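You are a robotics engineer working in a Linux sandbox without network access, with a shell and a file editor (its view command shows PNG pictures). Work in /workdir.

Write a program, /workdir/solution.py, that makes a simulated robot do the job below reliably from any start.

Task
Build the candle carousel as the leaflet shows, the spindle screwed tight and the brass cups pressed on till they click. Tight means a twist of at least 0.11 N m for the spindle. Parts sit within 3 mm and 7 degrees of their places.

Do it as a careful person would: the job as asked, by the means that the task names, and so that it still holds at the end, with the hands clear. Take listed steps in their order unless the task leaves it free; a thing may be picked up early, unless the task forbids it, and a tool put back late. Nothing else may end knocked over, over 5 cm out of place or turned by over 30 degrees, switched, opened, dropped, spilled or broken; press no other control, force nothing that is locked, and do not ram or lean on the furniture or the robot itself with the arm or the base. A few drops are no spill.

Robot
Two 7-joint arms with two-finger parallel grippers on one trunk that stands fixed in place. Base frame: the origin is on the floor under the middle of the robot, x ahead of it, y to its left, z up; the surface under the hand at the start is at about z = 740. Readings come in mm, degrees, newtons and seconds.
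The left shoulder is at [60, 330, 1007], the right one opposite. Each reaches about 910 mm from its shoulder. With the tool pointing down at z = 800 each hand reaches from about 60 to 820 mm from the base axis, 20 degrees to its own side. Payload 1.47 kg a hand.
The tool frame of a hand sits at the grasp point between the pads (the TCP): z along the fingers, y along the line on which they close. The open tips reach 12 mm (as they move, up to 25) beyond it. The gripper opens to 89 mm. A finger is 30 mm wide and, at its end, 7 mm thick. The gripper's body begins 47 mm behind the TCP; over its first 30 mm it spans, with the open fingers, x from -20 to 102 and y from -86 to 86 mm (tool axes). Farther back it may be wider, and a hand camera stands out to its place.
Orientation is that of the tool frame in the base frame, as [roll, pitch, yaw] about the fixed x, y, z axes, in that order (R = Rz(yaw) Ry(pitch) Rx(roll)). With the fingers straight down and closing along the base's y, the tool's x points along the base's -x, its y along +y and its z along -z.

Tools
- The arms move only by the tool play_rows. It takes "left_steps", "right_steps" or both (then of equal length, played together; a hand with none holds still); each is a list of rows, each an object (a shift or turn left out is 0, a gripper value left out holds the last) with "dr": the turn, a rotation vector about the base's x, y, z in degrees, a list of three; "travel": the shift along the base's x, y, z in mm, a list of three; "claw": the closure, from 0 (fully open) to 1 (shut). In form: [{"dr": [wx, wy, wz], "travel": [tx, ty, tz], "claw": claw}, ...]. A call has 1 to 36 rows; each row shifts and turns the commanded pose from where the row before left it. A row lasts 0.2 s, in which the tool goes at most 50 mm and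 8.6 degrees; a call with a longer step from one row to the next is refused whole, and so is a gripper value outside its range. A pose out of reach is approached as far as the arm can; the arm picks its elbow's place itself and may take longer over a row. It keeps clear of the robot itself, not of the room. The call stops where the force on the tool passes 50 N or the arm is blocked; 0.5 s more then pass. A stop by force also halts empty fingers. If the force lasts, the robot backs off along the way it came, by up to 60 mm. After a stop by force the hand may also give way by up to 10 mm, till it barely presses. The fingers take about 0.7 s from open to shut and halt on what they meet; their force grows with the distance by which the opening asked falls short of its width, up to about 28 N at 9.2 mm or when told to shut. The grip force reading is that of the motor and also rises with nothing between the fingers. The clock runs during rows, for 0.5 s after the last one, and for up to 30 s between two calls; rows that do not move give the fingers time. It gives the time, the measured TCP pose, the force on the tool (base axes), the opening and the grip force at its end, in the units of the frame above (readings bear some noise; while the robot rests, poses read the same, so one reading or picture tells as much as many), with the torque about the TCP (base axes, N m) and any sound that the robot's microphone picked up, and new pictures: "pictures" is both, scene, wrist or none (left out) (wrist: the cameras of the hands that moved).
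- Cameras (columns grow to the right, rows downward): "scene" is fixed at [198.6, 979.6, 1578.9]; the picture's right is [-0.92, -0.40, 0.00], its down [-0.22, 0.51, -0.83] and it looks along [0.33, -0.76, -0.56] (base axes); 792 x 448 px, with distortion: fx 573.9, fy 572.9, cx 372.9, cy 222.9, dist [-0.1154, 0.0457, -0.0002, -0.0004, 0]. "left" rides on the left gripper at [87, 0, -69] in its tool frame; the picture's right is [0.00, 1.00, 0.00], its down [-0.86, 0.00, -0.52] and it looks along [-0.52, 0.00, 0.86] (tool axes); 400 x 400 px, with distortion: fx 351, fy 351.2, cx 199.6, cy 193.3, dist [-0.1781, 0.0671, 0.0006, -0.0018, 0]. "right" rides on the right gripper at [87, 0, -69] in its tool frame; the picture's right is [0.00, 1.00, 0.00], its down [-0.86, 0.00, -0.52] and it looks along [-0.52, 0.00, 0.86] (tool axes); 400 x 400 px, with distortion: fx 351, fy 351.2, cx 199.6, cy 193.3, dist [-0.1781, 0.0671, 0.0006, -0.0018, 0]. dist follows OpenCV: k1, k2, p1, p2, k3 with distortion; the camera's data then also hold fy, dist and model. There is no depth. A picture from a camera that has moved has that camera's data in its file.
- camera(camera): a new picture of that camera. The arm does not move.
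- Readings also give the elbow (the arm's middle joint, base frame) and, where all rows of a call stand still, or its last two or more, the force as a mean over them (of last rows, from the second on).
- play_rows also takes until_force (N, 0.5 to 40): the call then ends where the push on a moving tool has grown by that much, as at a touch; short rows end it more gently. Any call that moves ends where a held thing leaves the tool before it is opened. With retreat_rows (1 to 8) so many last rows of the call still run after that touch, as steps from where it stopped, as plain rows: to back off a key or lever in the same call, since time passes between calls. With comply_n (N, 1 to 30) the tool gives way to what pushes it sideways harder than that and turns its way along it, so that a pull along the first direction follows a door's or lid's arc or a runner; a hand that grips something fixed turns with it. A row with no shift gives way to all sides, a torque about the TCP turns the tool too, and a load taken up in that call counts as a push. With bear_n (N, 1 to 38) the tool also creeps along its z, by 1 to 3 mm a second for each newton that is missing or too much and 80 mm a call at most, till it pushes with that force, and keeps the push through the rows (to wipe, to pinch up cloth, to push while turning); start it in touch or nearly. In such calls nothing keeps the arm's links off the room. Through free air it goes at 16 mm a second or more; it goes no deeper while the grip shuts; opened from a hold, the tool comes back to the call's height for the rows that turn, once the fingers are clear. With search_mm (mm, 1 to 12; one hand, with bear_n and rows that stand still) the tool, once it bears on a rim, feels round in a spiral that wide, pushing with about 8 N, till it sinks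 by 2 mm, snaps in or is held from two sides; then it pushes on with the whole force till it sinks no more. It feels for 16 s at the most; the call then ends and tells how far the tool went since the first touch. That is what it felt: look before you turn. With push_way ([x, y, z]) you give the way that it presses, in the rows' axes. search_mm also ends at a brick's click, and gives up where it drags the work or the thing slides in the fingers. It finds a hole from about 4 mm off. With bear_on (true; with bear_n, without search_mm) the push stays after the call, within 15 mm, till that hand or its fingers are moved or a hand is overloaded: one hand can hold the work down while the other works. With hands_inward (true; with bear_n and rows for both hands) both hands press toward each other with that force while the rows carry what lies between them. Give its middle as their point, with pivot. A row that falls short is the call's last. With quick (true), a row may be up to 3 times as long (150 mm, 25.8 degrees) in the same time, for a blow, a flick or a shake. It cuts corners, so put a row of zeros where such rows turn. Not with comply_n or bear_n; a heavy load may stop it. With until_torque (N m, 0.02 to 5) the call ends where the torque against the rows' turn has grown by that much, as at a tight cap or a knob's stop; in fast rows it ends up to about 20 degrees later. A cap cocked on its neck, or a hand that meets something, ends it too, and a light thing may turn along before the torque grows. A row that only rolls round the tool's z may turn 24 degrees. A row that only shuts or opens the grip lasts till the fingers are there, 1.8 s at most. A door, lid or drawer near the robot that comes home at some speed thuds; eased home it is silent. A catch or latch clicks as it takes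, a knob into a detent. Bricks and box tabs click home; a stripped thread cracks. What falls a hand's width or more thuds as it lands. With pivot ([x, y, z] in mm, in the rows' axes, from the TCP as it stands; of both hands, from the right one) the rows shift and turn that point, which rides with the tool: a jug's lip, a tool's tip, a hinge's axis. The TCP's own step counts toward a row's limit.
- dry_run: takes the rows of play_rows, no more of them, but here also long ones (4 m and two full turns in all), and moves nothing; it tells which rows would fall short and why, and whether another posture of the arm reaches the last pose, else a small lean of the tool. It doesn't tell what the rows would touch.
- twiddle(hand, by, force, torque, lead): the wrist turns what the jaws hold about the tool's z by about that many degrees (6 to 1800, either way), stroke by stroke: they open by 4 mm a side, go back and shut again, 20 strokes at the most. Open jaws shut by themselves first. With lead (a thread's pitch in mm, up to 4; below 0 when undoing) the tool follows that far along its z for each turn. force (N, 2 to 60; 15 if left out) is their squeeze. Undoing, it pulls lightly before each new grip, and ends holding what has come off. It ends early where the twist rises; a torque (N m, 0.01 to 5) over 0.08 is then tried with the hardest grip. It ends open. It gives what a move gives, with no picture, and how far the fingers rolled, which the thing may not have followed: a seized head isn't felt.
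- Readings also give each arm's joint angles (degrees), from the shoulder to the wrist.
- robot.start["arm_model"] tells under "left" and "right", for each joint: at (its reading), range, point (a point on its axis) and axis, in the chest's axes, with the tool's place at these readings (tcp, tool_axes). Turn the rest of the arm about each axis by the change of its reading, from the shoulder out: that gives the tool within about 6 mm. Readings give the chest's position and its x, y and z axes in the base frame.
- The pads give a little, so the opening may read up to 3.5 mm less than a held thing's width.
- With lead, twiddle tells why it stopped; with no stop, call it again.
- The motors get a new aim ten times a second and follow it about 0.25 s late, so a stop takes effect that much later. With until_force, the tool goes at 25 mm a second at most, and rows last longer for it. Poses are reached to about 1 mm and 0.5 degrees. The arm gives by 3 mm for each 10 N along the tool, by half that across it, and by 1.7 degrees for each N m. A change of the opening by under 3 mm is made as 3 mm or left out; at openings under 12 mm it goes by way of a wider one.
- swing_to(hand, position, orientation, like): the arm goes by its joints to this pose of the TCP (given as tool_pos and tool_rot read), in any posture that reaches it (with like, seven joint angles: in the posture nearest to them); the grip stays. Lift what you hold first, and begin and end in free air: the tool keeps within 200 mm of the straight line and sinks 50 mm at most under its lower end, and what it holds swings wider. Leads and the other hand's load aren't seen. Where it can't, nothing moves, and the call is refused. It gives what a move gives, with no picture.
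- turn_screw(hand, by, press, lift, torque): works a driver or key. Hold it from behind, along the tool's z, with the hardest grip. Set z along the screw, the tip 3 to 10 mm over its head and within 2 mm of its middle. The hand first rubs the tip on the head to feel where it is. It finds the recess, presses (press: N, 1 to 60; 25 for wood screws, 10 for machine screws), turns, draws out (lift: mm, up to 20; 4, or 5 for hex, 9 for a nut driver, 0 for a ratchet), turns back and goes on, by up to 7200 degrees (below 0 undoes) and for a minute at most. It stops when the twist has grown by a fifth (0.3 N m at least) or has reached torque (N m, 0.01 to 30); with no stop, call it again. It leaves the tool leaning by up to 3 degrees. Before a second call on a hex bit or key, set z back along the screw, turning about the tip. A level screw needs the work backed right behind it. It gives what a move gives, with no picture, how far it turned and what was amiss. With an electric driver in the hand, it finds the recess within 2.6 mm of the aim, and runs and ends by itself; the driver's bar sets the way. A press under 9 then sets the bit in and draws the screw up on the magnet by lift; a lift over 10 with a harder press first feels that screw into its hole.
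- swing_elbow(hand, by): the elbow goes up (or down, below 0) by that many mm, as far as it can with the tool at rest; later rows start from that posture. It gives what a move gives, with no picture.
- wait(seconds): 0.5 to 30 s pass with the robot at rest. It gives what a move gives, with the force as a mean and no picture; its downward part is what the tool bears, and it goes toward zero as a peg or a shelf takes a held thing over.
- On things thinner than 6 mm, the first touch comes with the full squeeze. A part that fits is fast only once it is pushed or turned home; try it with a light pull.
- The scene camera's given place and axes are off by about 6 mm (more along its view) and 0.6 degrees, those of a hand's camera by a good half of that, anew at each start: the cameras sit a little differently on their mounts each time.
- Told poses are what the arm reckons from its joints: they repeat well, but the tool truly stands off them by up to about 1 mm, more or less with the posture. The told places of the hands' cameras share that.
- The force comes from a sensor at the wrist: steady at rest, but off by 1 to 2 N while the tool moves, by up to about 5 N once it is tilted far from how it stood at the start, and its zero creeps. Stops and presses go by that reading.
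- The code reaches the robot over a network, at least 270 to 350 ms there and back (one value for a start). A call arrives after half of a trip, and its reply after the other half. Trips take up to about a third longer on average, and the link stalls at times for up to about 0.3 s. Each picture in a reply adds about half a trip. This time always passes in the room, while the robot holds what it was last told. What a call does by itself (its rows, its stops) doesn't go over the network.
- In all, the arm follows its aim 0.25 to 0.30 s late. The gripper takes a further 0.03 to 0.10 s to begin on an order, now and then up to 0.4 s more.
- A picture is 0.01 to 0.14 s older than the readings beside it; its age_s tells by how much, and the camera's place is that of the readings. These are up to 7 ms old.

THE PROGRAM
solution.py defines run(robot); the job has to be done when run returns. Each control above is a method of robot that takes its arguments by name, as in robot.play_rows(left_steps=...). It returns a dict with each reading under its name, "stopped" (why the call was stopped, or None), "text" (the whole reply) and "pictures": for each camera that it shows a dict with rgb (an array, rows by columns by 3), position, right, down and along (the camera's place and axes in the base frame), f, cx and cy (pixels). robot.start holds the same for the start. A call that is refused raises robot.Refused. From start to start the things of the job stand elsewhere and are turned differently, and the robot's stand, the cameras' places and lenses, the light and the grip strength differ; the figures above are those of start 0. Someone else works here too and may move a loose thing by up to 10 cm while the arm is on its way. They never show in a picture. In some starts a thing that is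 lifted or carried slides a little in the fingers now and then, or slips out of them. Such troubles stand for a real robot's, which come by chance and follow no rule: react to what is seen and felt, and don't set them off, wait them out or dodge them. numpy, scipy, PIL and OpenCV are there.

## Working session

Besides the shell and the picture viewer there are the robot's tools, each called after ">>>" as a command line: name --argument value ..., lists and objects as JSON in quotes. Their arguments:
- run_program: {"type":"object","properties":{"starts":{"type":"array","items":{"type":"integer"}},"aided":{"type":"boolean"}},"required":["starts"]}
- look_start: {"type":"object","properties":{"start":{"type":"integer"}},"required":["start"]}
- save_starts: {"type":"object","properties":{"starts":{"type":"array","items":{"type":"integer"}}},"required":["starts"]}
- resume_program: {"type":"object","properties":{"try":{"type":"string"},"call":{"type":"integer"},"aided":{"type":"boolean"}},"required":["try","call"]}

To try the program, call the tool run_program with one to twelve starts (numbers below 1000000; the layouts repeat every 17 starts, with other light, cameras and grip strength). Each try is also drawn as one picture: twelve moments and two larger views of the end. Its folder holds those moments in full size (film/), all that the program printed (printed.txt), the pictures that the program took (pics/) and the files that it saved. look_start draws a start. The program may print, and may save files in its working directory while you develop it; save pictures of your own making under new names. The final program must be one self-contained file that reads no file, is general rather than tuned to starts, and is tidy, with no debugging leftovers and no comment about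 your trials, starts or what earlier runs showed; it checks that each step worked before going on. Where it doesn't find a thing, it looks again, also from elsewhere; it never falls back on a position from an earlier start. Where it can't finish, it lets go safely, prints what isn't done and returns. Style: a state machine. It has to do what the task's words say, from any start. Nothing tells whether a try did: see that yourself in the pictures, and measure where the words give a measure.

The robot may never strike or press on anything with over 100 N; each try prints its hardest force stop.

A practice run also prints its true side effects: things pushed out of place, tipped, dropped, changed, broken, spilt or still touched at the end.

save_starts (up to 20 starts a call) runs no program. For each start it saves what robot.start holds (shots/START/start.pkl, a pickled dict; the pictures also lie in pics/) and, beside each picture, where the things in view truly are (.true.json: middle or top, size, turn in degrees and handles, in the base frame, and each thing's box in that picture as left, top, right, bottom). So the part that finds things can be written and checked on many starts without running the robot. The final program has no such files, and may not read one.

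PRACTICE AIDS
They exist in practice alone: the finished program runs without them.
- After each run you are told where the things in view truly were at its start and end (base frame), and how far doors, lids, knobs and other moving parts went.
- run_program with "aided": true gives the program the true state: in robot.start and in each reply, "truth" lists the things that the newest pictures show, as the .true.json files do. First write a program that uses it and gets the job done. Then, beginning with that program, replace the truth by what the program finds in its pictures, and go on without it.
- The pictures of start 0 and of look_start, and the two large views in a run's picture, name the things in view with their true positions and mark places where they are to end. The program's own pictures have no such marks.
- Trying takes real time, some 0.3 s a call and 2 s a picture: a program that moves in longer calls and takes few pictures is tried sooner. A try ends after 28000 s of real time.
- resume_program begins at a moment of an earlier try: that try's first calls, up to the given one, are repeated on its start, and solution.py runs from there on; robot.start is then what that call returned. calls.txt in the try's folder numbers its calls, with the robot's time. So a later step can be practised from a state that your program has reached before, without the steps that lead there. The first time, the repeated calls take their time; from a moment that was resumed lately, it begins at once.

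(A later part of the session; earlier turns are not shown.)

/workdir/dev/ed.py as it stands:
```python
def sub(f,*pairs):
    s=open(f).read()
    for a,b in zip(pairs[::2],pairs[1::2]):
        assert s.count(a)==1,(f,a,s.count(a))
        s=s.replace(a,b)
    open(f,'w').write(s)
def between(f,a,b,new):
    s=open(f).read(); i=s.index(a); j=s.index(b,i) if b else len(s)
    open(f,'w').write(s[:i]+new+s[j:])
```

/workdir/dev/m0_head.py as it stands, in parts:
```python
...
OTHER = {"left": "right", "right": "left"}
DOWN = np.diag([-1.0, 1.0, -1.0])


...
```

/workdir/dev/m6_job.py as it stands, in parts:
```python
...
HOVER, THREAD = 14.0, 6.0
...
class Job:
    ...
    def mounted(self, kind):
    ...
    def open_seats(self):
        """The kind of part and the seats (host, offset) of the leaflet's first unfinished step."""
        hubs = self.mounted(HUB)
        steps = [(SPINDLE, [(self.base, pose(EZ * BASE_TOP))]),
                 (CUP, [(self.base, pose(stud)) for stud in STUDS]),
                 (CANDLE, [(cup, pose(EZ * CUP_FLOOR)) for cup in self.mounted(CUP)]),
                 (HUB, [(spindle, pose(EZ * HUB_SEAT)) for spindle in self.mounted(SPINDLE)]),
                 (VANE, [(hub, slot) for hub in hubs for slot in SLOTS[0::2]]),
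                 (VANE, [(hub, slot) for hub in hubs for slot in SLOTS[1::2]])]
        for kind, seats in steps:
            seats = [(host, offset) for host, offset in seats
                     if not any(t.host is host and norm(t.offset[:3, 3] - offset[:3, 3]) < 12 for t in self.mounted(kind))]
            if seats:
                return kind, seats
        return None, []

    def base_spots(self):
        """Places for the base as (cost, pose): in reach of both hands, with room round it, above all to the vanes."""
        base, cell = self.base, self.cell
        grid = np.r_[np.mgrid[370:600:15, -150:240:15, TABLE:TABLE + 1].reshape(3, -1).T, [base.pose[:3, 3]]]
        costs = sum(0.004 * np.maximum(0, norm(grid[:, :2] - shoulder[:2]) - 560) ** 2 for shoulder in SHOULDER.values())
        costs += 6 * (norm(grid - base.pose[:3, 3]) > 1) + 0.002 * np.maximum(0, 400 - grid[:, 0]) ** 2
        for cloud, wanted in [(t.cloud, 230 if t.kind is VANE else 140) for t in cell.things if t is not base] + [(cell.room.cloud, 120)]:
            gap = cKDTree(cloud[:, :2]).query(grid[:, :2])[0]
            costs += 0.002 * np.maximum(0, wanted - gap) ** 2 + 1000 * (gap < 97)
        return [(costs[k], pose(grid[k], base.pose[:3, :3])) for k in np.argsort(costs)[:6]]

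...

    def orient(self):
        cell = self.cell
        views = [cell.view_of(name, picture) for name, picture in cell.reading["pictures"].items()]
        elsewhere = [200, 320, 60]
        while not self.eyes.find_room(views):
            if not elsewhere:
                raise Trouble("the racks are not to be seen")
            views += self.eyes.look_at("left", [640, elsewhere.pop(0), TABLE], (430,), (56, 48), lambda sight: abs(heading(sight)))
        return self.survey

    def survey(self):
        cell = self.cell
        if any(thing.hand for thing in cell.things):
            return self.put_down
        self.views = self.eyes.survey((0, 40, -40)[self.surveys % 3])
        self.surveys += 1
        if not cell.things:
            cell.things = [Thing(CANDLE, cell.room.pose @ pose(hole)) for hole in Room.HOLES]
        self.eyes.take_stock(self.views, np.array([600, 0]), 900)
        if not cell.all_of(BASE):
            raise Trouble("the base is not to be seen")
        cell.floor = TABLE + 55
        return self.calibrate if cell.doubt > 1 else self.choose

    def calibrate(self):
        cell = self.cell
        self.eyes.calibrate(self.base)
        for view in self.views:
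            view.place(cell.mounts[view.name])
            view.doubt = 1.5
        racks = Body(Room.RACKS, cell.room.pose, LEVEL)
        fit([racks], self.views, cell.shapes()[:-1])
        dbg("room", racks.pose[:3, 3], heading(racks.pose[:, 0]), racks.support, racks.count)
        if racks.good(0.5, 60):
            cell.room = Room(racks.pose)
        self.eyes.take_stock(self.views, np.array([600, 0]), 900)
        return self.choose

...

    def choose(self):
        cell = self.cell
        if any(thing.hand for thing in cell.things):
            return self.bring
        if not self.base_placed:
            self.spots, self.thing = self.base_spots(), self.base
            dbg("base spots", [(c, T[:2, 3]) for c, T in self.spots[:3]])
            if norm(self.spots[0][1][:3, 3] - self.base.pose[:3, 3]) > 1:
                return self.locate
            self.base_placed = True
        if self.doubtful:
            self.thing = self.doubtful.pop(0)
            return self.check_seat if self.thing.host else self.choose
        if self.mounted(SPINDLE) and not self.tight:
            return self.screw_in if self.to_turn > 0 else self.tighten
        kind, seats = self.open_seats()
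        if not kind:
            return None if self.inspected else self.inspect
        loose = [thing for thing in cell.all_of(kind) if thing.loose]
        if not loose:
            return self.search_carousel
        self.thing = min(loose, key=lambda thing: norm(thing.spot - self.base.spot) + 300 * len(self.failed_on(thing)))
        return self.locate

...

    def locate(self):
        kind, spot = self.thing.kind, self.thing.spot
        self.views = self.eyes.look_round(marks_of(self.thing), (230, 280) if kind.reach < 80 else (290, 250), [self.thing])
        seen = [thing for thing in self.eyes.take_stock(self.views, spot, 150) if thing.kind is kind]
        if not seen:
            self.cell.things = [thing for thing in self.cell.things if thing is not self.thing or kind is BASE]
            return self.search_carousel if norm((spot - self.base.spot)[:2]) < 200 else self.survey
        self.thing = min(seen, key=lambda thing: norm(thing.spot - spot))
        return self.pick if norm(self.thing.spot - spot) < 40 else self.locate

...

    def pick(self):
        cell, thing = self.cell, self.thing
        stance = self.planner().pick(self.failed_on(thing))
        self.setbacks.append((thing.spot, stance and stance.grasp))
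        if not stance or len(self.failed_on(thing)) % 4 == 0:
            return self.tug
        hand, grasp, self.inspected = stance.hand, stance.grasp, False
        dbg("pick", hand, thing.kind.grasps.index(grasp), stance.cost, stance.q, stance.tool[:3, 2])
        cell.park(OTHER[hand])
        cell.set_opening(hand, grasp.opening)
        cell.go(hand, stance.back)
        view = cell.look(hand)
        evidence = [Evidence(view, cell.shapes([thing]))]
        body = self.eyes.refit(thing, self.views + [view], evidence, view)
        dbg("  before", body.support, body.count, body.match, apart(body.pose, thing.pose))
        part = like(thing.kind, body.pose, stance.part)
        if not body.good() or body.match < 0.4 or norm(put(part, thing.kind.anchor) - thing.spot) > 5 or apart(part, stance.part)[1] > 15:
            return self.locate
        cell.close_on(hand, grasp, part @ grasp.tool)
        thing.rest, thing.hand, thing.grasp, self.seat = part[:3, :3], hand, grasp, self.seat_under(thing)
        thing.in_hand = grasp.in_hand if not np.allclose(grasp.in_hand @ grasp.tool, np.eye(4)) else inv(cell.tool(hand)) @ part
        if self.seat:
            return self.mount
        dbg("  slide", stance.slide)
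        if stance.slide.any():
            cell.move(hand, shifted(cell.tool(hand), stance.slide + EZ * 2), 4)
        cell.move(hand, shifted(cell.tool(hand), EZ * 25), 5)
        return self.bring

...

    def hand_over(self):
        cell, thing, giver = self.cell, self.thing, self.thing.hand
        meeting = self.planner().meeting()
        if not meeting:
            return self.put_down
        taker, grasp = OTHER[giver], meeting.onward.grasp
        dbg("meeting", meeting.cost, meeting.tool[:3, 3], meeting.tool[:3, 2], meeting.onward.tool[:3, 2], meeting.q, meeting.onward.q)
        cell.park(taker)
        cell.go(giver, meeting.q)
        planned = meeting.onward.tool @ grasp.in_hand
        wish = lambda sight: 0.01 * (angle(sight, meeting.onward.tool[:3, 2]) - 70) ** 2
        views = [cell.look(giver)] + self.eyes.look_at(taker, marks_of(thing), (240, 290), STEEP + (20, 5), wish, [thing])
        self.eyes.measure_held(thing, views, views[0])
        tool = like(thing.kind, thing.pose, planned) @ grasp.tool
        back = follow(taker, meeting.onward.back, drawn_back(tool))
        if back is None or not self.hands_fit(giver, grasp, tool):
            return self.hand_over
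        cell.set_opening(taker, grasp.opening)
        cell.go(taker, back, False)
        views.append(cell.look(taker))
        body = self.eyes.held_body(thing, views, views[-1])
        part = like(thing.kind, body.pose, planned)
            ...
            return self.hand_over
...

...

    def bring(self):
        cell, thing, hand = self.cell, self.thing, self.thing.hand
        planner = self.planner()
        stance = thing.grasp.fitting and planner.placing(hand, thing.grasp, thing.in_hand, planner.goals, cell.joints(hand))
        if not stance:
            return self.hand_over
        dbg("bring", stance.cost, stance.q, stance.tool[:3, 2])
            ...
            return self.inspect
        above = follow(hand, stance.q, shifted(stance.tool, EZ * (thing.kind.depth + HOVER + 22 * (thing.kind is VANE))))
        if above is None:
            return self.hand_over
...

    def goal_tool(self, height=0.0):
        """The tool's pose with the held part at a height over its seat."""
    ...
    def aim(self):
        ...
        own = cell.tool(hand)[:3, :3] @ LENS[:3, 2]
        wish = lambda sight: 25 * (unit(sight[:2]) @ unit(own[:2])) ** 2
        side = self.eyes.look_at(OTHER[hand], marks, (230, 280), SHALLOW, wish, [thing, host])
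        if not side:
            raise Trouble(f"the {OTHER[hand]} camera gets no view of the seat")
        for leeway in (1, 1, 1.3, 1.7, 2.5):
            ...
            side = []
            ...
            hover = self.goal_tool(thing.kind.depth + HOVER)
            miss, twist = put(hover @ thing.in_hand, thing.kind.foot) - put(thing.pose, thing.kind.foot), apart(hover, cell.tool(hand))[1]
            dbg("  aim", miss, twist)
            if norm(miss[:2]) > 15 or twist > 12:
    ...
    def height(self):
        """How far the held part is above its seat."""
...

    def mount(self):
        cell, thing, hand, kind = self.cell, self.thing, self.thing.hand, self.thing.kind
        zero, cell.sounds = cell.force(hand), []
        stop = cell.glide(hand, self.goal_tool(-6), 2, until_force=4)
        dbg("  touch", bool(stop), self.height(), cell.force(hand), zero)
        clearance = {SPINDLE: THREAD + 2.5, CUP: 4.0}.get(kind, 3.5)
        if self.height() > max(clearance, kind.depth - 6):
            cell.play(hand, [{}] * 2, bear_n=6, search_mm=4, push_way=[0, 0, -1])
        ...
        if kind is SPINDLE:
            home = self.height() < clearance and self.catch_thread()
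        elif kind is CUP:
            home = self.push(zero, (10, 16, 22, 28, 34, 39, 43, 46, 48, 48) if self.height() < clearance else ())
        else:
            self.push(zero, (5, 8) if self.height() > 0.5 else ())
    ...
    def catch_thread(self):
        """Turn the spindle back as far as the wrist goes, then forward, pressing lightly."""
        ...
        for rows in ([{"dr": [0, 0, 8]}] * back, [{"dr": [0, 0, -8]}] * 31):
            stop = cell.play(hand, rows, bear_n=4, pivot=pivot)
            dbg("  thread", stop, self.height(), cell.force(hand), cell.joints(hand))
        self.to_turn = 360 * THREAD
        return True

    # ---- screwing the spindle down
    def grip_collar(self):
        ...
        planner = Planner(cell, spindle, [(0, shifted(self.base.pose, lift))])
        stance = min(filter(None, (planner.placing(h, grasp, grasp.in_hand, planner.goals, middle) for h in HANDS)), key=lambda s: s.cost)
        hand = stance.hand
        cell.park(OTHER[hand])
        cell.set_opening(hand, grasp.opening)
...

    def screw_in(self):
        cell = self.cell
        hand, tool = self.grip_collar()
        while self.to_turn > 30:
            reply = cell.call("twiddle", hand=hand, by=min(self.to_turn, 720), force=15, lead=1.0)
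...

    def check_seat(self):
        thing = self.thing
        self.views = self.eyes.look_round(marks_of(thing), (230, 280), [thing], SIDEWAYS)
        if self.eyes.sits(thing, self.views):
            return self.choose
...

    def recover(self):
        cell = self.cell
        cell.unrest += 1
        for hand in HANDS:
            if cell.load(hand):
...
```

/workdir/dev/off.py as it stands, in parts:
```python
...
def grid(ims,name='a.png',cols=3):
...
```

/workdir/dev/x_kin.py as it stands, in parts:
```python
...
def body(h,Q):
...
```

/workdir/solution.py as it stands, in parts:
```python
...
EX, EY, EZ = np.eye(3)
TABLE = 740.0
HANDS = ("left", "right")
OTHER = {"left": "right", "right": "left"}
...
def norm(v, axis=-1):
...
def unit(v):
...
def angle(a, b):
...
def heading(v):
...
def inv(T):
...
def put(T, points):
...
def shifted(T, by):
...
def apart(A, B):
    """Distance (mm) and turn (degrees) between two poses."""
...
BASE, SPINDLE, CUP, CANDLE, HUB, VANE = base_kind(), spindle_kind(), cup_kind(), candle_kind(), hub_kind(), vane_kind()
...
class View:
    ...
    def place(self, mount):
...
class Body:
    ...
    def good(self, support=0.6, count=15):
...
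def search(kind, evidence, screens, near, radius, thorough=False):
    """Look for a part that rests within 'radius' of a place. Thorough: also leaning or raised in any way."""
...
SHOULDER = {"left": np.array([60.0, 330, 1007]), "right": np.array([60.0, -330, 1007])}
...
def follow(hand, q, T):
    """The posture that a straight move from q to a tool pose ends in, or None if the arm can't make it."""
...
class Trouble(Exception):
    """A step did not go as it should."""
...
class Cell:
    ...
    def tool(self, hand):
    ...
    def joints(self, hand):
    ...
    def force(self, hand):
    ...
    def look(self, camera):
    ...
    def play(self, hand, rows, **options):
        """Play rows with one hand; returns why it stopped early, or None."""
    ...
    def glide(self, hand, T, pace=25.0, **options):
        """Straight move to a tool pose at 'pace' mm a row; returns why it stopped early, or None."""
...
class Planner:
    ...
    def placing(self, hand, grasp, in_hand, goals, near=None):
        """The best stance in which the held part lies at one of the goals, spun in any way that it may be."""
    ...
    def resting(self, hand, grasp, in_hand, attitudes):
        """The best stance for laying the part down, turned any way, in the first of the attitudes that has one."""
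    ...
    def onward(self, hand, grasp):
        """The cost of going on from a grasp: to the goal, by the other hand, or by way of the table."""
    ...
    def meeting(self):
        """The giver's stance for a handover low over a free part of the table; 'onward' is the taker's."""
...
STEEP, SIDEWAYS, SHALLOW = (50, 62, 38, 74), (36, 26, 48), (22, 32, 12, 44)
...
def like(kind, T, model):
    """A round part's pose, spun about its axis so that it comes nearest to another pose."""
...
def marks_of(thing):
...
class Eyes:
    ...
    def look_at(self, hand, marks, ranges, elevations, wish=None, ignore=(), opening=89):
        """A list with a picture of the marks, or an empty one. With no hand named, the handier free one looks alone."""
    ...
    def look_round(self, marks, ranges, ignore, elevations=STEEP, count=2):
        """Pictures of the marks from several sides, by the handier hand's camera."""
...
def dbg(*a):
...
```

```bash
cd /workdir/dev; cat m5b_eyes.py
```

```text
# ---------------------------------------------------------------- finding and measuring things

STEEP, SIDEWAYS, SHALLOW = (50, 62, 38, 74), (36, 26, 48), (22, 32, 12, 44)
IN_GRIP, SEATED, SNUG = (5.0, 0.3, 5.0, 0.4, 6.0, 0.8), (3.0, 3.0, 1.5, 1.5, 1.5, 3.0), (0.7, 0.7, 0.7, 1.0, 1.0, 1.0)
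PADS = EZ * 15


def like(kind, T, model):
    """A round part's pose, spun about its axis so that it comes nearest to another pose."""
    return pose(T[:3, 3], align(model[:3, 2], T[:3, 2]) @ model[:3, :3]) if kind.round else T


def between_pads(in_hand, nominal):
    """The nearest pose in the grip that differs from the nominal one only by a slide and a turn along the pads."""
    T = turned(nominal, rot_y(turn_of(in_hand[:3, :3] @ nominal[:3, :3].T)[1]), PADS)
    return shifted(T, (put(in_hand @ inv(T), PADS) - PADS) * [1, 0, 1])


def marks_of(thing):
    return thing.cloud[::len(thing.kind.cloud) // 12]


def away_from(views, degrees=55):
    """Prices lines of sight by how near they are to those of earlier pictures."""
    return lambda sight: sum(0.02 * max(0, degrees - angle(sight, view.pose[:3, 2])) ** 2 for view in views)


class Eyes:
    """Takes pictures from chosen places and keeps the cell's things up to date."""

    def __init__(self, cell):
        self.cell = cell

    def look_at(self, hand, marks, ranges, elevations, wish=None, ignore=(), opening=89):
        """A list with a picture of the marks, or an empty one. With no hand named, the handier free one looks alone."""
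        cell = self.cell
        hands = [h for h in HANDS if hand in (h, None) and not cell.load(h)]
        trials = [view_trials(cell, h, marks, ranges, elevations, wish, ignore, not hand) for h in hands]
        failed = []
        for stance in itertools.islice(best_first(itertools.chain(*trials)), 60):
            unlike = all(other.hand != stance.hand or abs(other.q - stance.q)[:6].max() > 25 for other in failed)
            if len(failed) < 5 and unlike:
                with contextlib.suppress(NoWay, Refusal):
                    if not hand:
                        cell.park(OTHER[stance.hand])
                    cell.go(stance.hand, stance.q, False)
                    cell.set_opening(stance.hand, opening)
                    return [cell.look(stance.hand)]
                failed.append(stance)
        return []

    def look_round(self, marks, ranges, ignore, elevations=STEEP, count=2):
        """Pictures of the marks from several sides, by the handier hand's camera."""
        views = self.look_at(None, marks, ranges, elevations, None, ignore)
        if not views:
            raise Trouble("no camera gets a view of the place")
        for _ in range(count - 1):
            views += self.look_at(views[0].name, marks, ranges, elevations, away_from(views), ignore)
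        return views

    def find_room(self, views):
        """Find the two racks, by which the rest of the room is known."""
        solids = Room.RACKS + [CANDLE.solids[0].placed(pose(hole)) for hole in Room.HOLES]
        surface = np.r_[skin(solids[:2], 14), skin(solids[2:], 8) * ([1] * 7 + [3])]
        evidence = [Evidence(view, []) for view in views]
        grid = np.mgrid[400:860:8, -150:520:8, TABLE:TABLE + 1, -6:7:4].reshape(4, -1).T
        k = weigh(evidence, surface, rot_z(grid[:, 3]), grid[:, :3])[0].argmax()
        body = Body(solids, pose(grid[k, :3], rot_z(grid[k, 3])), LEVEL)
        fit([body], views)
        dbg("room", body.pose[:3, 3], heading(body.pose[:, 0]), body.support, body.count)
        if body.good(0.6, 80):
            self.cell.room = Room(body.pose)
        return body.good(0.6, 80)

    def survey(self, shift):
        """Pictures of the whole table from above; 'shift' varies the viewpoints from round to round."""
        cell, views = self.cell, []
        wall, kit = cell.room.pose[1, 3] + Room.RIGHT_WALL, cell.room.pose[1, 3] + 200
        rows = np.linspace(kit - 110, wall + 130, 4)
        for hand, ys in zip(HANDS, (rows[:2], rows[2:])):
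            cell.park(OTHER[hand])
            for x, y in zip((420, 740, 740, 420), ys[[0, 0, 1, 1]]):
                wanted = rot_z(shift) @ unit([0.4, 0, -0.9])
                views += self.look_at(hand, [x, y, TABLE], (420, 380), (66, 56, 46),
                                      lambda sight: 0.3 * angle(sight, wanted))
        for hand in HANDS:
            whites = [view.white for view in views if view.name == hand]
            if whites:
                cell.whites.setdefault(hand, np.median(whites, axis=0))
        return views

    def calibrate(self, base):
        """Find how each camera sits on its hand, from pictures of the base and of the hand's own pads."""
        cell, views, pads = self.cell, [], []
        for hand in HANDS:
            cell.park(OTHER[hand])
            own = []
            for distance, elevations in ((215, STEEP), (215, STEEP), (300, STEEP), (230, (36, 48)), (215, STEEP)):
                ranges = distance, distance + 40
                for view in self.look_at(hand, base.spot, ranges, elevations, away_from(own, 65), [base], 45):
                    own.append(view)
                    pads.append(Body(hand_solids(cell.opening(hand)), cell.tool(hand), FIXED, only=view))
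            views += own
        self.track_base(base, views)
        body = Body(BASE.solids, base.pose, LEVEL)
        for view in views:
            view.doubt = 0.6
        for _ in range(2):
            fit([body] + pads, views, cell.shapes([base]), (14, 10, 6, 3, 2), mounts=cell.mounts)
        dbg("calibrated", body.support, body.count, [p.support for p in pads], [(m[:3, 3], turn_of(m[:3, :3])) for m in cell.mounts.values()])
        if not body.good(0.6, 200):
            cell.mounts = {hand: np.eye(4) for hand in HANDS}
            raise Trouble("the pictures of the base don't agree")
        base.pose, cell.doubt = body.pose, 1.0

    def refit(self, thing, views, evidence, datum=None):
        """Fit a loose thing where it is believed to be."""
        spread = LEVEL if thing.kind is BASE else LOOSE
        return fit_loose(thing.kind, thing.pose, evidence, views, self.cell.shapes([thing]), spread, datum)

    def track_base(self, base, views, datum=None):
        """Follow the base, with all that is on it, to where the pictures show it."""
        cell = self.cell
        carousel = [thing for thing in cell.things if thing.host or thing is base]
        evidence = [Evidence(view, cell.shapes([base])) for view in views]
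        body = self.refit(base, views, evidence, datum)
        if not body.good(0.6, 90) and (not body.good(0.5, 30) or body.match < 0.3):
            screens = cell.shapes(carousel)
            body = search(BASE, [Evidence(view, screens) for view in views], screens, base.spot, 140)
        if not body:
            return False
        base.pose = like(BASE, body.pose, base.pose)
        cell.update_poses()
        return self.spin_base(base, views)

    def spin_base(self, base, views):
        brass = [thing for thing in self.cell.things if thing.host and thing.kind.key == GOLD]
        ring = np.array([(0, 0, 3), (1, 0, 3), (-1, 0, 3), (0, 1, 3), (0, -1, 3)])
        marks = [put(inv(base.pose) @ thing.pose, ring * [9, 9, 0] + thing.kind.anchor) for thing in brass]
        marks = np.concatenate([stud + ring for stud in STUDS] + marks)
        T = spun_to_marks(views, self.cell.shapes(brass + [base]), base.pose, marks, 175, colour_cue(GOLD))
        if T is not None:
            base.pose = T
            self.cell.update_poses()
        return T is not None

    def spin_hub(self, hub, views):
        """Read the hub's turn from its blades, and then from its empty slots."""
        cell = self.cell
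        vanes = [thing for thing in cell.things if thing.host is hub]
        if vanes:
            marks = np.concatenate([put(vane.offset, [(x, 0, 12.9) for x in (50, 62, 74, 86)]) for vane in vanes])
            T = spun_to_marks(views, cell.shapes(vanes + [hub]), hub.pose, marks, 175, colour_cue(RED))
            if T is None:
                return False
            self.reseat(hub, T)
        empty = [slot for slot in SLOTS if all(apart(slot, vane.offset)[1] > 30 for vane in vanes)]
        if not empty:
            return True
        mouth = [(x, 0, SLOT_DEPTH - TAB - 1.2) for x in (2, 6, 10, 14, 18)]
        marks = np.concatenate([put(slot, mouth) for slot in empty])
        screens = cell.shapes([hub]) + [(HUB.solids[1:2], hub.pose)]
        T = spun_to_marks(views, screens, hub.pose, marks, 8 if vanes else 31, slot_cue)
        if T is not None:
            self.reseat(hub, T)
        return T is not None or bool(vanes)

    def reseat(self, thing, T):
        """Take a measured pose as that of the base or of a part mounted on it."""
        if thing.host:
            thing.offset = inv(thing.host.pose) @ T
        thing.pose = T
        self.cell.update_poses()

    def take_stock(self, views, near, radius):
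        """Check the loose things round a place and look for others there. Returns those that were seen well."""
        cell, seen = self.cell, []
        for base in cell.all_of(BASE):
            if any(view.within(view.pixels(base.spot), 30) for view in views):
                self.track_base(base, views)
                seen.append(base)
        loose = [thing for thing in cell.things if thing.loose and thing.kind is not BASE]
        evidence = [Evidence(view, cell.shapes(loose)) for view in views]
        for thing in loose:
            showing = [e for e in evidence if e.view.within(e.view.pixels(thing.spot), 10)]
            if not showing or norm(thing.spot[:2] - near[:2]) > radius:
                continue
            body = self.refit(thing, [e.view for e in showing], showing)
            dbg("  refit", thing.kind.name, thing.spot, body.support, body.count, body.match, body.in_sight)
            if body.good(0.65) and body.match > 0.45 and (not thing.kind.stands or body.pose[2, 2] > 0.999):
                thing.pose = body.pose
                seen.append(thing)
            elif body.in_sight > 150:
                cell.things.remove(thing)
        for item in evidence:
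            item.explain([(thing.kind.solids, thing.pose) for thing in cell.things if thing.loose])
        for kind in KIT:
            seen += self.discover(kind, evidence, near, radius, seen)
        return seen

    def discover(self, kind, evidence, near, radius, seen):
        """New things of a kind where the pictures show colours that nothing known explains."""
        cell, found, tried = self.cell, [], []
        for _ in range(KIT[kind] + 5):
            spare = [t for t in cell.all_of(kind) if t.loose and t not in seen + found and kind is not BASE]
            if len(cell.all_of(kind)) - len(spare) >= KIT[kind]:
                break
            spots = np.concatenate([item.seeds(kind.key, TABLE + 15, 4) for item in evidence])
            spots = spots[(norm(spots[:, :2] - near[:2]) < radius) & (cell.room.gap(spots) > 0) & (spots[:, 0] > 190)]
            for core in tried:
                spots = spots[norm(spots - core) > max(25, 0.5 * kind.reach)]
            crowd = cKDTree(spots).query_ball_point(spots, 20, return_length=True) if len(spots) else np.zeros(1)
            if crowd.max() < 8:
                break
            core = spots[crowd.argmax()]
            showing = [e for e in evidence if e.view.within(e.view.pixels(core), 6)]
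            body = search(kind, showing, cell.shapes(), core, 25 + 0.7 * kind.reach)
            if kind is not BASE and (not body or not body.good(0.8)):
                wider = search(kind, showing, cell.shapes(), core, 25 + 0.7 * kind.reach, thorough=True)
                body = max(filter(None, (body, wider)), key=lambda b: b.support + b.match, default=None)
            dbg("  search", kind.name, core, crowd.max(), body and (put(body.pose, kind.anchor), body.support, body.count, body.match))
            if not body or body.support + body.match < 1.1:
                tried.append(core)
                continue
            if len(cell.all_of(kind)) >= KIT[kind]:
                cell.things.remove(min(spare, key=lambda thing: norm(thing.spot - core)))
            found.append(Thing(kind, body.pose))
            cell.things.append(found[-1])
            for item in evidence:
                item.explain([(kind.solids, body.pose)])
        return found

    def discover_aloft(self, kind, base, views):
        """A new thing of a kind that lies somewhere on the carousel, or None."""
        cell = self.cell
        for hub in cell.all_of(HUB):
            if hub.host:
                self.spin_hub(hub, views)
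        body = search_aloft(kind, [Evidence(view, cell.shapes()) for view in views], cell.shapes(), base.spot)
        dbg("  aloft", kind.name, body and (put(body.pose, kind.anchor), body.support, body.count, body.match))
        if not body or body.support + body.match < 1.1:
            return None
        cell.things.append(Thing(kind, body.pose))
        return cell.things[-1]

    def held_body(self, thing, views, datum):
        """Fit a held part, allowing for a slide or turn between the pads."""
        cell, kind, tool = self.cell, thing.kind, self.cell.tool(thing.hand)
        screens = cell.shapes([thing])
        evidence = [Evidence(view, screens) for view in views]

        def fitted(T):
            body = Body(kind.solids, T, IN_GRIP, tool[:3, :3], put(inv(T) @ tool, PADS))
            fit([body], views, screens, datum=datum)
            return body.rate(kind, evidence) * body.support, body

        in_hand = between_pads(thing.in_hand, thing.grasp.in_hand)
        merit, body = fitted(tool @ in_hand)
        if not body.good(0.7) or body.match < 0.5:
            slides = np.mgrid[-24:25:3, -24:25:3, -90:91:5].reshape(3, -1).T
            rotations = rot_y(slides[:, 2])
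            positions = put(tool, rotations @ (in_hand[:3, 3] - PADS) + PADS + slides[:, :2] @ [EX, EZ])
            rotations = tool[:3, :3] @ rotations @ in_hand[:3, :3]
            score = weigh(evidence, kind.skin, rotations, positions)[0] - norm(slides * [2, 2, 1])
            for _ in range(4):
                k = score.argmax()
                score[norm((slides - slides[k]) * [2, 2, 1]) < 16] = -np.inf
                worth, other = fitted(pose(positions[k], rotations[k]))
                if worth > 1.15 * max(merit, 0) + 30 and other.good(0.5):
                    merit, body = worth, other
        dbg("  held", kind.name, body.support, body.count, body.match, (inv(tool) @ body.pose)[:3, 3] - thing.in_hand[:3, 3], apart(body.pose, thing.pose))
        if not body.good(0.4, 12):
            raise Trouble(f"the {kind.name} doesn't show in the {thing.hand} hand")
        return body

    def fit_with_host(self, body, thing, host, views, datum=None):
        """Fit a part and its host in the same pictures, and take over the host's pose. False if it doesn't show.

        The base and the cups on it count as one body.
        """
        cell, base = self.cell, self.cell.all_of(BASE)[0]
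        group = [base] + [cup for cup in cell.all_of(CUP) if cup.host] if host.kind in (BASE, CUP) else [host]
        host = group[0]
        solids = [solid.placed(inv(host.pose) @ member.pose) for member in group for solid in member.kind.solids]
        target = Body(solids, host.pose, SEATED if host.kind is HUB else LEVEL)
        fit([body, target], views, cell.shapes([thing] + group), (12, 8, 4, 2), datum)
        dbg("  host", host.kind.name, target.support, target.count, target.pose[:3, 3] - host.pose[:3, 3], apart(target.pose, host.pose), [v.drift for v in views])
        if not target.good(0.4, 20):
            return False
        T = target.pose if host.kind is BASE else like(host.kind, target.pose, host.pose)
        self.reseat(base, shifted(base.pose, T[:3, 3] - host.pose[:3, 3]))
        self.reseat(host, T)
        return True

    def measure_held(self, thing, views, datum, host=None):
        """Measure a held part in the grip, and in the same pictures the host that it is to go on."""
        cell = self.cell
        body = self.held_body(thing, views, datum)
        if host and host.kind is not HUB:
            self.track_base(cell.all_of(BASE)[0], views, datum)
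        if host and not self.fit_with_host(body, thing, host, views, datum):
            return False
        thing.in_hand = inv(cell.tool(thing.hand)) @ like(thing.kind, body.pose, thing.pose)
        cell.update_poses()
        return not host or host.kind is not HUB or self.spin_hub(host, views)

    def seated_body(self, thing, views, spread):
        """Fit a mounted part; returns the body and how far (mm, degrees) it is from its seat."""
        if thing.host.kind is HUB:
            self.spin_hub(thing.host, views)
        body = Body(thing.kind.solids, thing.pose, spread)
        self.fit_with_host(body, thing, thing.host, views)
        body.rate(thing.kind, [Evidence(view, self.cell.shapes([thing])) for view in views])
        T = like(thing.kind, body.pose, thing.pose)
        off, twist = norm(put(T, thing.kind.foot) - put(thing.pose, thing.kind.foot)), apart(T, thing.pose)[1]
        dbg("  seated", thing.kind.name, body.support, body.count, body.match, body.in_sight, (inv(thing.pose) @ T)[:3, 3], turn_of((inv(thing.pose) @ T)[:3, :3]))
        return body, off, twist

    def sits(self, thing, views):
        body, off, twist = self.seated_body(thing, views, SNUG)
        return body.good(0.5) and body.match > (0.15 if body.good(0.8, 25) else 0.3) and off < 2.5 and twist < 5.5
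```

```bash
cd /workdir/dev; cat > e2.py <<'EOF'
from ed import *
f='m6_job.py'
sub(f,
'''            seats = [(host, offset) for host, offset in seats
                     if not any(t.host is host and norm(t.offset[:3, 3] - offset[:3, 3]) < 12 for t in self.mounted(kind))]
            if seats:
                return kind, seats
        return None, []
''','''            seats = [seat for seat in seats if not self.taken(kind, *seat)]
            if seats:
                return kind, seats
        return None, []

    def taken(self, kind, host, offset):
        return any(t.host is host and norm(t.offset[:3, 3] - offset[:3, 3]) < 12 for t in self.mounted(kind))
''',
'''        costs = sum(0.004 * np.maximum(0, norm(grid[:, :2] - shoulder[:2]) - 560) ** 2 for shoulder in SHOULDER.values())
''','''        costs = sum(0.004 * np.maximum(0, norm(grid[:, :2] - origin[:2]) - 560) ** 2 for origin in SHOULDER.values())
''',
'''        for cloud, wanted in [(t.cloud, 230 if t.kind is VANE else 140) for t in cell.things if t is not base] + [(cell.room.cloud, 120)]:
''','''        others = [(t.cloud, 230 if t.kind is VANE else 140) for t in cell.things if t is not base]
        for cloud, wanted in others + [(cell.room.cloud, 120)]:
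''',
'''    def orient(self):
        cell = self.cell
''','''    def orient(self):
        """Find the racks in the first pictures, or else in pictures from elsewhere."""
        cell = self.cell
''',
'''            views += self.eyes.look_at("left", [640, elsewhere.pop(0), TABLE], (430,), (56, 48), lambda sight: abs(heading(sight)))
''','''            spot = [640, elsewhere.pop(0), TABLE]
            views += self.eyes.look_at("left", spot, (430,), (56, 48), lambda sight: abs(heading(sight)))
''',
'''    def survey(self):
        cell = self.cell
''','''    def survey(self):
        """Look the whole table over with empty hands, and find the parts."""
        cell = self.cell
''',
'''    def calibrate(self):
        cell = self.cell
''','''    def calibrate(self):
        """Find the cameras' true places, and read the survey's pictures again with them."""
        cell = self.cell
''',
'''    def choose(self):
        cell = self.cell
''','''    def choose(self):
        """Decide what is next: room round the base, parts in doubt, then the leaflet's first unfinished step."""
        cell = self.cell
''',
'''    def locate(self):
        kind, spot = self.thing.kind, self.thing.spot
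        self.views = self.eyes.look_round(marks_of(self.thing), (230, 280) if kind.reach < 80 else (290, 250), [self.thing])
''','''    def locate(self):
        """Look closely at the part, which may have been moved since it was last seen."""
        kind, spot = self.thing.kind, self.thing.spot
        ranges = (230, 280) if kind.reach < 80 else (290, 250)
        self.views = self.eyes.look_round(marks_of(self.thing), ranges, [self.thing])
''',
'''    def pick(self):
        cell, thing = self.cell, self.thing
''','''    def pick(self):
        """Go to the part, see that it is still there, take it and lift it."""
        cell, thing = self.cell, self.thing
''',
'''        if not body.good() or body.match < 0.4 or norm(put(part, thing.kind.anchor) - thing.spot) > 5 or apart(part, stance.part)[1] > 15:
            return self.locate
''','''        moved = norm(put(part, thing.kind.anchor) - thing.spot) > 5 or apart(part, stance.part)[1] > 15
        if moved or not body.good() or body.match < 0.4:
            return self.locate
''',
'''        thing.in_hand = grasp.in_hand if not np.allclose(grasp.in_hand @ grasp.tool, np.eye(4)) else inv(cell.tool(hand)) @ part
''','''        square = np.allclose(grasp.in_hand @ grasp.tool, np.eye(4))
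        thing.in_hand = inv(cell.tool(hand)) @ part if square else grasp.in_hand
''',
'''    def hand_over(self):
        cell, thing, giver''','''    def hand_over(self):
        """Pass the part to the other hand, which takes it in a way that lets it be mounted."""
        cell, thing, giver''',
'''        wish = lambda sight: 0.01 * (angle(sight, meeting.onward.tool[:3, 2]) - 70) ** 2
        views = [cell.look(giver)] + self.eyes.look_at(taker, marks_of(thing), (240, 290), STEEP + (20, 5), wish, [thing])
''','''        views = [cell.look(giver)]
        views += self.eyes.look_at(taker, marks_of(thing), (240, 290), STEEP + (20, 5),
                                   lambda sight: 0.01 * (angle(sight, meeting.onward.tool[:3, 2]) - 70) ** 2, [thing])
''',
'''    def bring(self):
        cell, thing, hand = self.cell, self.thing, self.thing.hand
        planner = self.planner()
        stance = thing.grasp.fitting and planner.placing(hand, thing.grasp, thing.in_hand, planner.goals, cell.joints(hand))
''','''    def bring(self):
        """Carry the part over its seat, or the base to its place."""
        cell, thing, hand, grasp = self.cell, self.thing, self.thing.hand, self.thing.grasp
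        planner = self.planner()
        stance = grasp.fitting and planner.placing(hand, grasp, thing.in_hand, planner.goals, cell.joints(hand))
''',
'''        above = follow(hand, stance.q, shifted(stance.tool, EZ * (thing.kind.depth + HOVER + 22 * (thing.kind is VANE))))
''','''        height = thing.kind.depth + HOVER + 22 * (thing.kind is VANE)
        above = follow(hand, stance.q, shifted(stance.tool, EZ * height))
''',
'''        wish = lambda sight: 25 * (unit(sight[:2]) @ unit(own[:2])) ** 2
        side = self.eyes.look_at(OTHER[hand], marks, (230, 280), SHALLOW, wish, [thing, host])
''','''        side = self.eyes.look_at(OTHER[hand], marks, (230, 280), SHALLOW,
                                 lambda sight: 25 * (unit(sight[:2]) @ unit(own[:2])) ** 2, [thing, host])
''',
'''            miss, twist = put(hover @ thing.in_hand, thing.kind.foot) - put(thing.pose, thing.kind.foot), apart(hover, cell.tool(hand))[1]
''','''            miss = put(hover @ thing.in_hand, thing.kind.foot) - put(thing.pose, thing.kind.foot)
            twist = apart(hover, cell.tool(hand))[1]
''',
'''    def mount(self):
        cell, thing, hand, kind = self.cell, self.thing, self.thing.hand, self.thing.kind
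        zero, cell.sounds = cell.force(hand), []
        stop = cell.glide(hand, self.goal_tool(-6), 2, until_force=4)
        dbg("  touch", bool(stop), self.height(), cell.force(hand), zero)
''','''    def mount(self):
        """Lower the part till it touches, bring it home in the way of its kind, let go and look at it."""
        cell, thing, hand, kind = self.cell, self.thing, self.thing.hand, self.thing.kind
        zero, cell.sounds = cell.force(hand), []
        cell.glide(hand, self.goal_tool(-6), 2, until_force=4)
        dbg("  touch", bool(cell.reading["stopped"]), self.height(), cell.force(hand), zero)
''',
'''            home = self.height() < clearance and self.catch_thread()
''','''            home = self.height() < clearance
            if home:
                self.catch_thread()
''',
'''            stop = cell.play(hand, rows, bear_n=4, pivot=pivot)
            dbg("  thread", stop, self.height(), cell.force(hand), cell.joints(hand))
        self.to_turn = 360 * THREAD
        return True
''','''            cell.play(hand, rows, bear_n=4, pivot=pivot)
            dbg("  thread", cell.reading["stopped"], self.height(), cell.force(hand), cell.joints(hand))
        self.to_turn = 360 * THREAD
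''',
'''        stance = min(filter(None, (planner.placing(h, grasp, grasp.in_hand, planner.goals, middle) for h in HANDS)), key=lambda s: s.cost)
        hand = stance.hand
''','''        stances = [planner.placing(hand, grasp, grasp.in_hand, planner.goals, middle) for hand in HANDS]
        if not any(stances):
            raise Trouble("no hand gets at the spindle's collar")
        stance = min(filter(None, stances), key=lambda stance: stance.cost)
        hand = stance.hand
''',
'''    def screw_in(self):
        cell = self.cell
''','''    def screw_in(self):
        """Run the spindle down its thread, stroke by stroke."""
        cell = self.cell
''',
'''    def check_seat(self):
        thing = self.thing
''','''    def check_seat(self):
        """Look closely at a part in doubt; set it anew if it sits askew, and fetch it again if it is gone."""
        thing = self.thing
''',
'''    def recover(self):
        cell = self.cell
''','''    def recover(self):
        """After a trouble: hold on to what is held, free the empty hands, and look at how things stand."""
        cell = self.cell
''')
EOF
cp m6_job.py bak7/m6_job_pre.py; python3 e2.py; awk 'length>120 && !/dbg\(/ {print FILENAME": "FNR": "length}' m*.py; ./build.sh final; python3 -m pyflakes ../solution.py 2>&1 | head; python3 -m pycodestyle --max-line-length=120 ../solution.py 2>&1 | head; cp ../solution.py final_try.py
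```

```text
m6_job.py: 232: 122
2540 lines
python3.13: No module named pyflakes
python3.13: No module named pycodestyle
```

```bash
cd /workdir/dev; sed -n 228,234p m6_job.py; cat > lint.py <<'EOF'
import ast,sys,re,collections
src=open(sys.argv[1]).read(); tree=ast.parse(src)
# unused locals
for fn in ast.walk(tree):
    if isinstance(fn,ast.FunctionDef):
        st={n.id:n.lineno for n in ast.walk(fn) if isinstance(n,ast.Name) and isinstance(n.ctx,ast.Store)}
        st.update({a.arg:a.lineno for a in fn.args.args if a.arg!='self'})
        ld={n.id for n in ast.walk(fn) if isinstance(n,ast.Name) and isinstance(n.ctx,ast.Load)}
        for k,l in st.items():
            if k not in ld and k!='_': print('unused local',fn.name,k,l)
loads=collections.Counter(n.id for n in ast.walk(tree) if isinstance(n,ast.Name) and isinstance(n.ctx,ast.Load))
attrs=collections.Counter(n.attr for n in ast.walk(tree) if isinstance(n,ast.Attribute) and isinstance(n.ctx,ast.Load))
for n in tree.body:
    names=[]
    if isinstance(n,(ast.FunctionDef,ast.ClassDef)): names=[n.name]
    elif isinstance(n,ast.Assign): names=[m.id for t in n.targets for m in ast.walk(t) if isinstance(m,ast.Name)]
    elif isinstance(n,(ast.Import,ast.ImportFrom)): names=[a.asname or a.name for a in n.names]
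    for k in names:
        if not loads[k] and k!='run': print('unused global',k)
    if isinstance(n,ast.ClassDef):
        for m in n.body:
            if isinstance(m,ast.FunctionDef) and not attrs[m.name] and not m.name.startswith('__'): print('unused method',n.name,m.name)
for k in {n.attr for n in ast.walk(tree) if isinstance(n,ast.Attribute) and isinstance(n.ctx,ast.Store)}:
    if not attrs[k]: print('unused attr',k)
import builtins
defined={n.id for n in ast.walk(tree) if isinstance(n,ast.Name) and isinstance(n.ctx,ast.Store)}|{n.name for n in ast.walk(tree) if isinstance(n,(ast.FunctionDef,ast.ClassDef))}|{n.arg for n in ast.walk(tree) if isinstance(n,ast.arg)}|{a.asname or a.name for n in ast.walk(tree) if isinstance(n,(ast.Import,ast.ImportFrom)) for a in n.names}|{n.name for n in ast.walk(tree) if isinstance(n,ast.ExceptHandler)}|set(dir(builtins))
for k in loads:
    if k not in defined: print('undefined',k)
import symtable
top=symtable.symtable(src,'s','exec'); g={s.get_name() for s in top.get_symbols() if s.is_assigned() or s.is_imported() or s.is_namespace()}|set(dir(builtins))
def walk(t):
    for s in t.get_symbols():
        if s.is_global() and s.is_referenced() and s.get_name() not in g: print('undefined global',t.get_name(),s.get_name())
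    for c in t.get_children(): walk(c)
walk(top)
for i,l in enumerate(src.split('\n'),1):
    if len(l)>120: print('long',i,len(l))
    if l!=l.rstrip(): print('trailing',i)
if re.search(r'\n{4,}',src): print('blank lines')
for w in ('dbg','truth','open(','pickle','start 0','TODO'):
    if w in src: print('word',w)
EOF
python3 lint.py ../solution.py
```

```text
        kind, seats = self.open_seats()
        for host, offset in seats if thing.kind is kind else ():
            seat = host.pose @ offset
            foot = put(inv(seat) @ thing.pose, kind.foot) - kind.foot
            if norm(foot[:2]) < 4 and abs(foot[2]) < kind.depth - 2 and apart(like(kind, thing.pose, seat), seat)[1] < 10:
                return host, offset
        return None
unused local choose seats 2161
unused local put_down cell 2290
unused global DOWN
long 2251 122
```

```bash
cd /workdir/dev; cat > e3.py <<'EOF'
from ed import *
sub('m6_job.py',
'''            if norm(foot[:2]) < 4 and abs(foot[2]) < kind.depth - 2 and apart(like(kind, thing.pose, seat), seat)[1] < 10:
''','''            twist = apart(like(kind, thing.pose, seat), seat)[1]
            if norm(foot[:2]) < 4 and abs(foot[2]) < kind.depth - 2 and twist < 10:
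''',
'''        kind, seats = self.open_seats()
        if not kind:
            return None if''','''        kind = self.open_seats()[0]
        if not kind:
            return None if''',
'''        cell, thing, hand = self.cell, self.thing, self.thing.hand
        stance = self.planner().resting(hand, thing.grasp, thing.in_hand, [thing.rest, *thing.kind.rests[::25]])
''','''        thing = self.thing
        stance = self.planner().resting(thing.hand, thing.grasp, thing.in_hand, [thing.rest, *thing.kind.rests[::25]])
''')
sub('m0_head.py','DOWN = np.diag([-1.0, 1.0, -1.0])\n','')
EOF
python3 e3.py; grep -n "DOWN" x_*.py off.py | head -3; ./build.sh final; python3 lint.py ../solution.py; ./build.sh -
```

```text
x_base.py:11:DOWN=np.diag([-1.,1,-1])
x_base.py:41:    R=rv([0,0,az])@rv([0,-tilt,0])@DOWN
2540 lines
2664 lines
```

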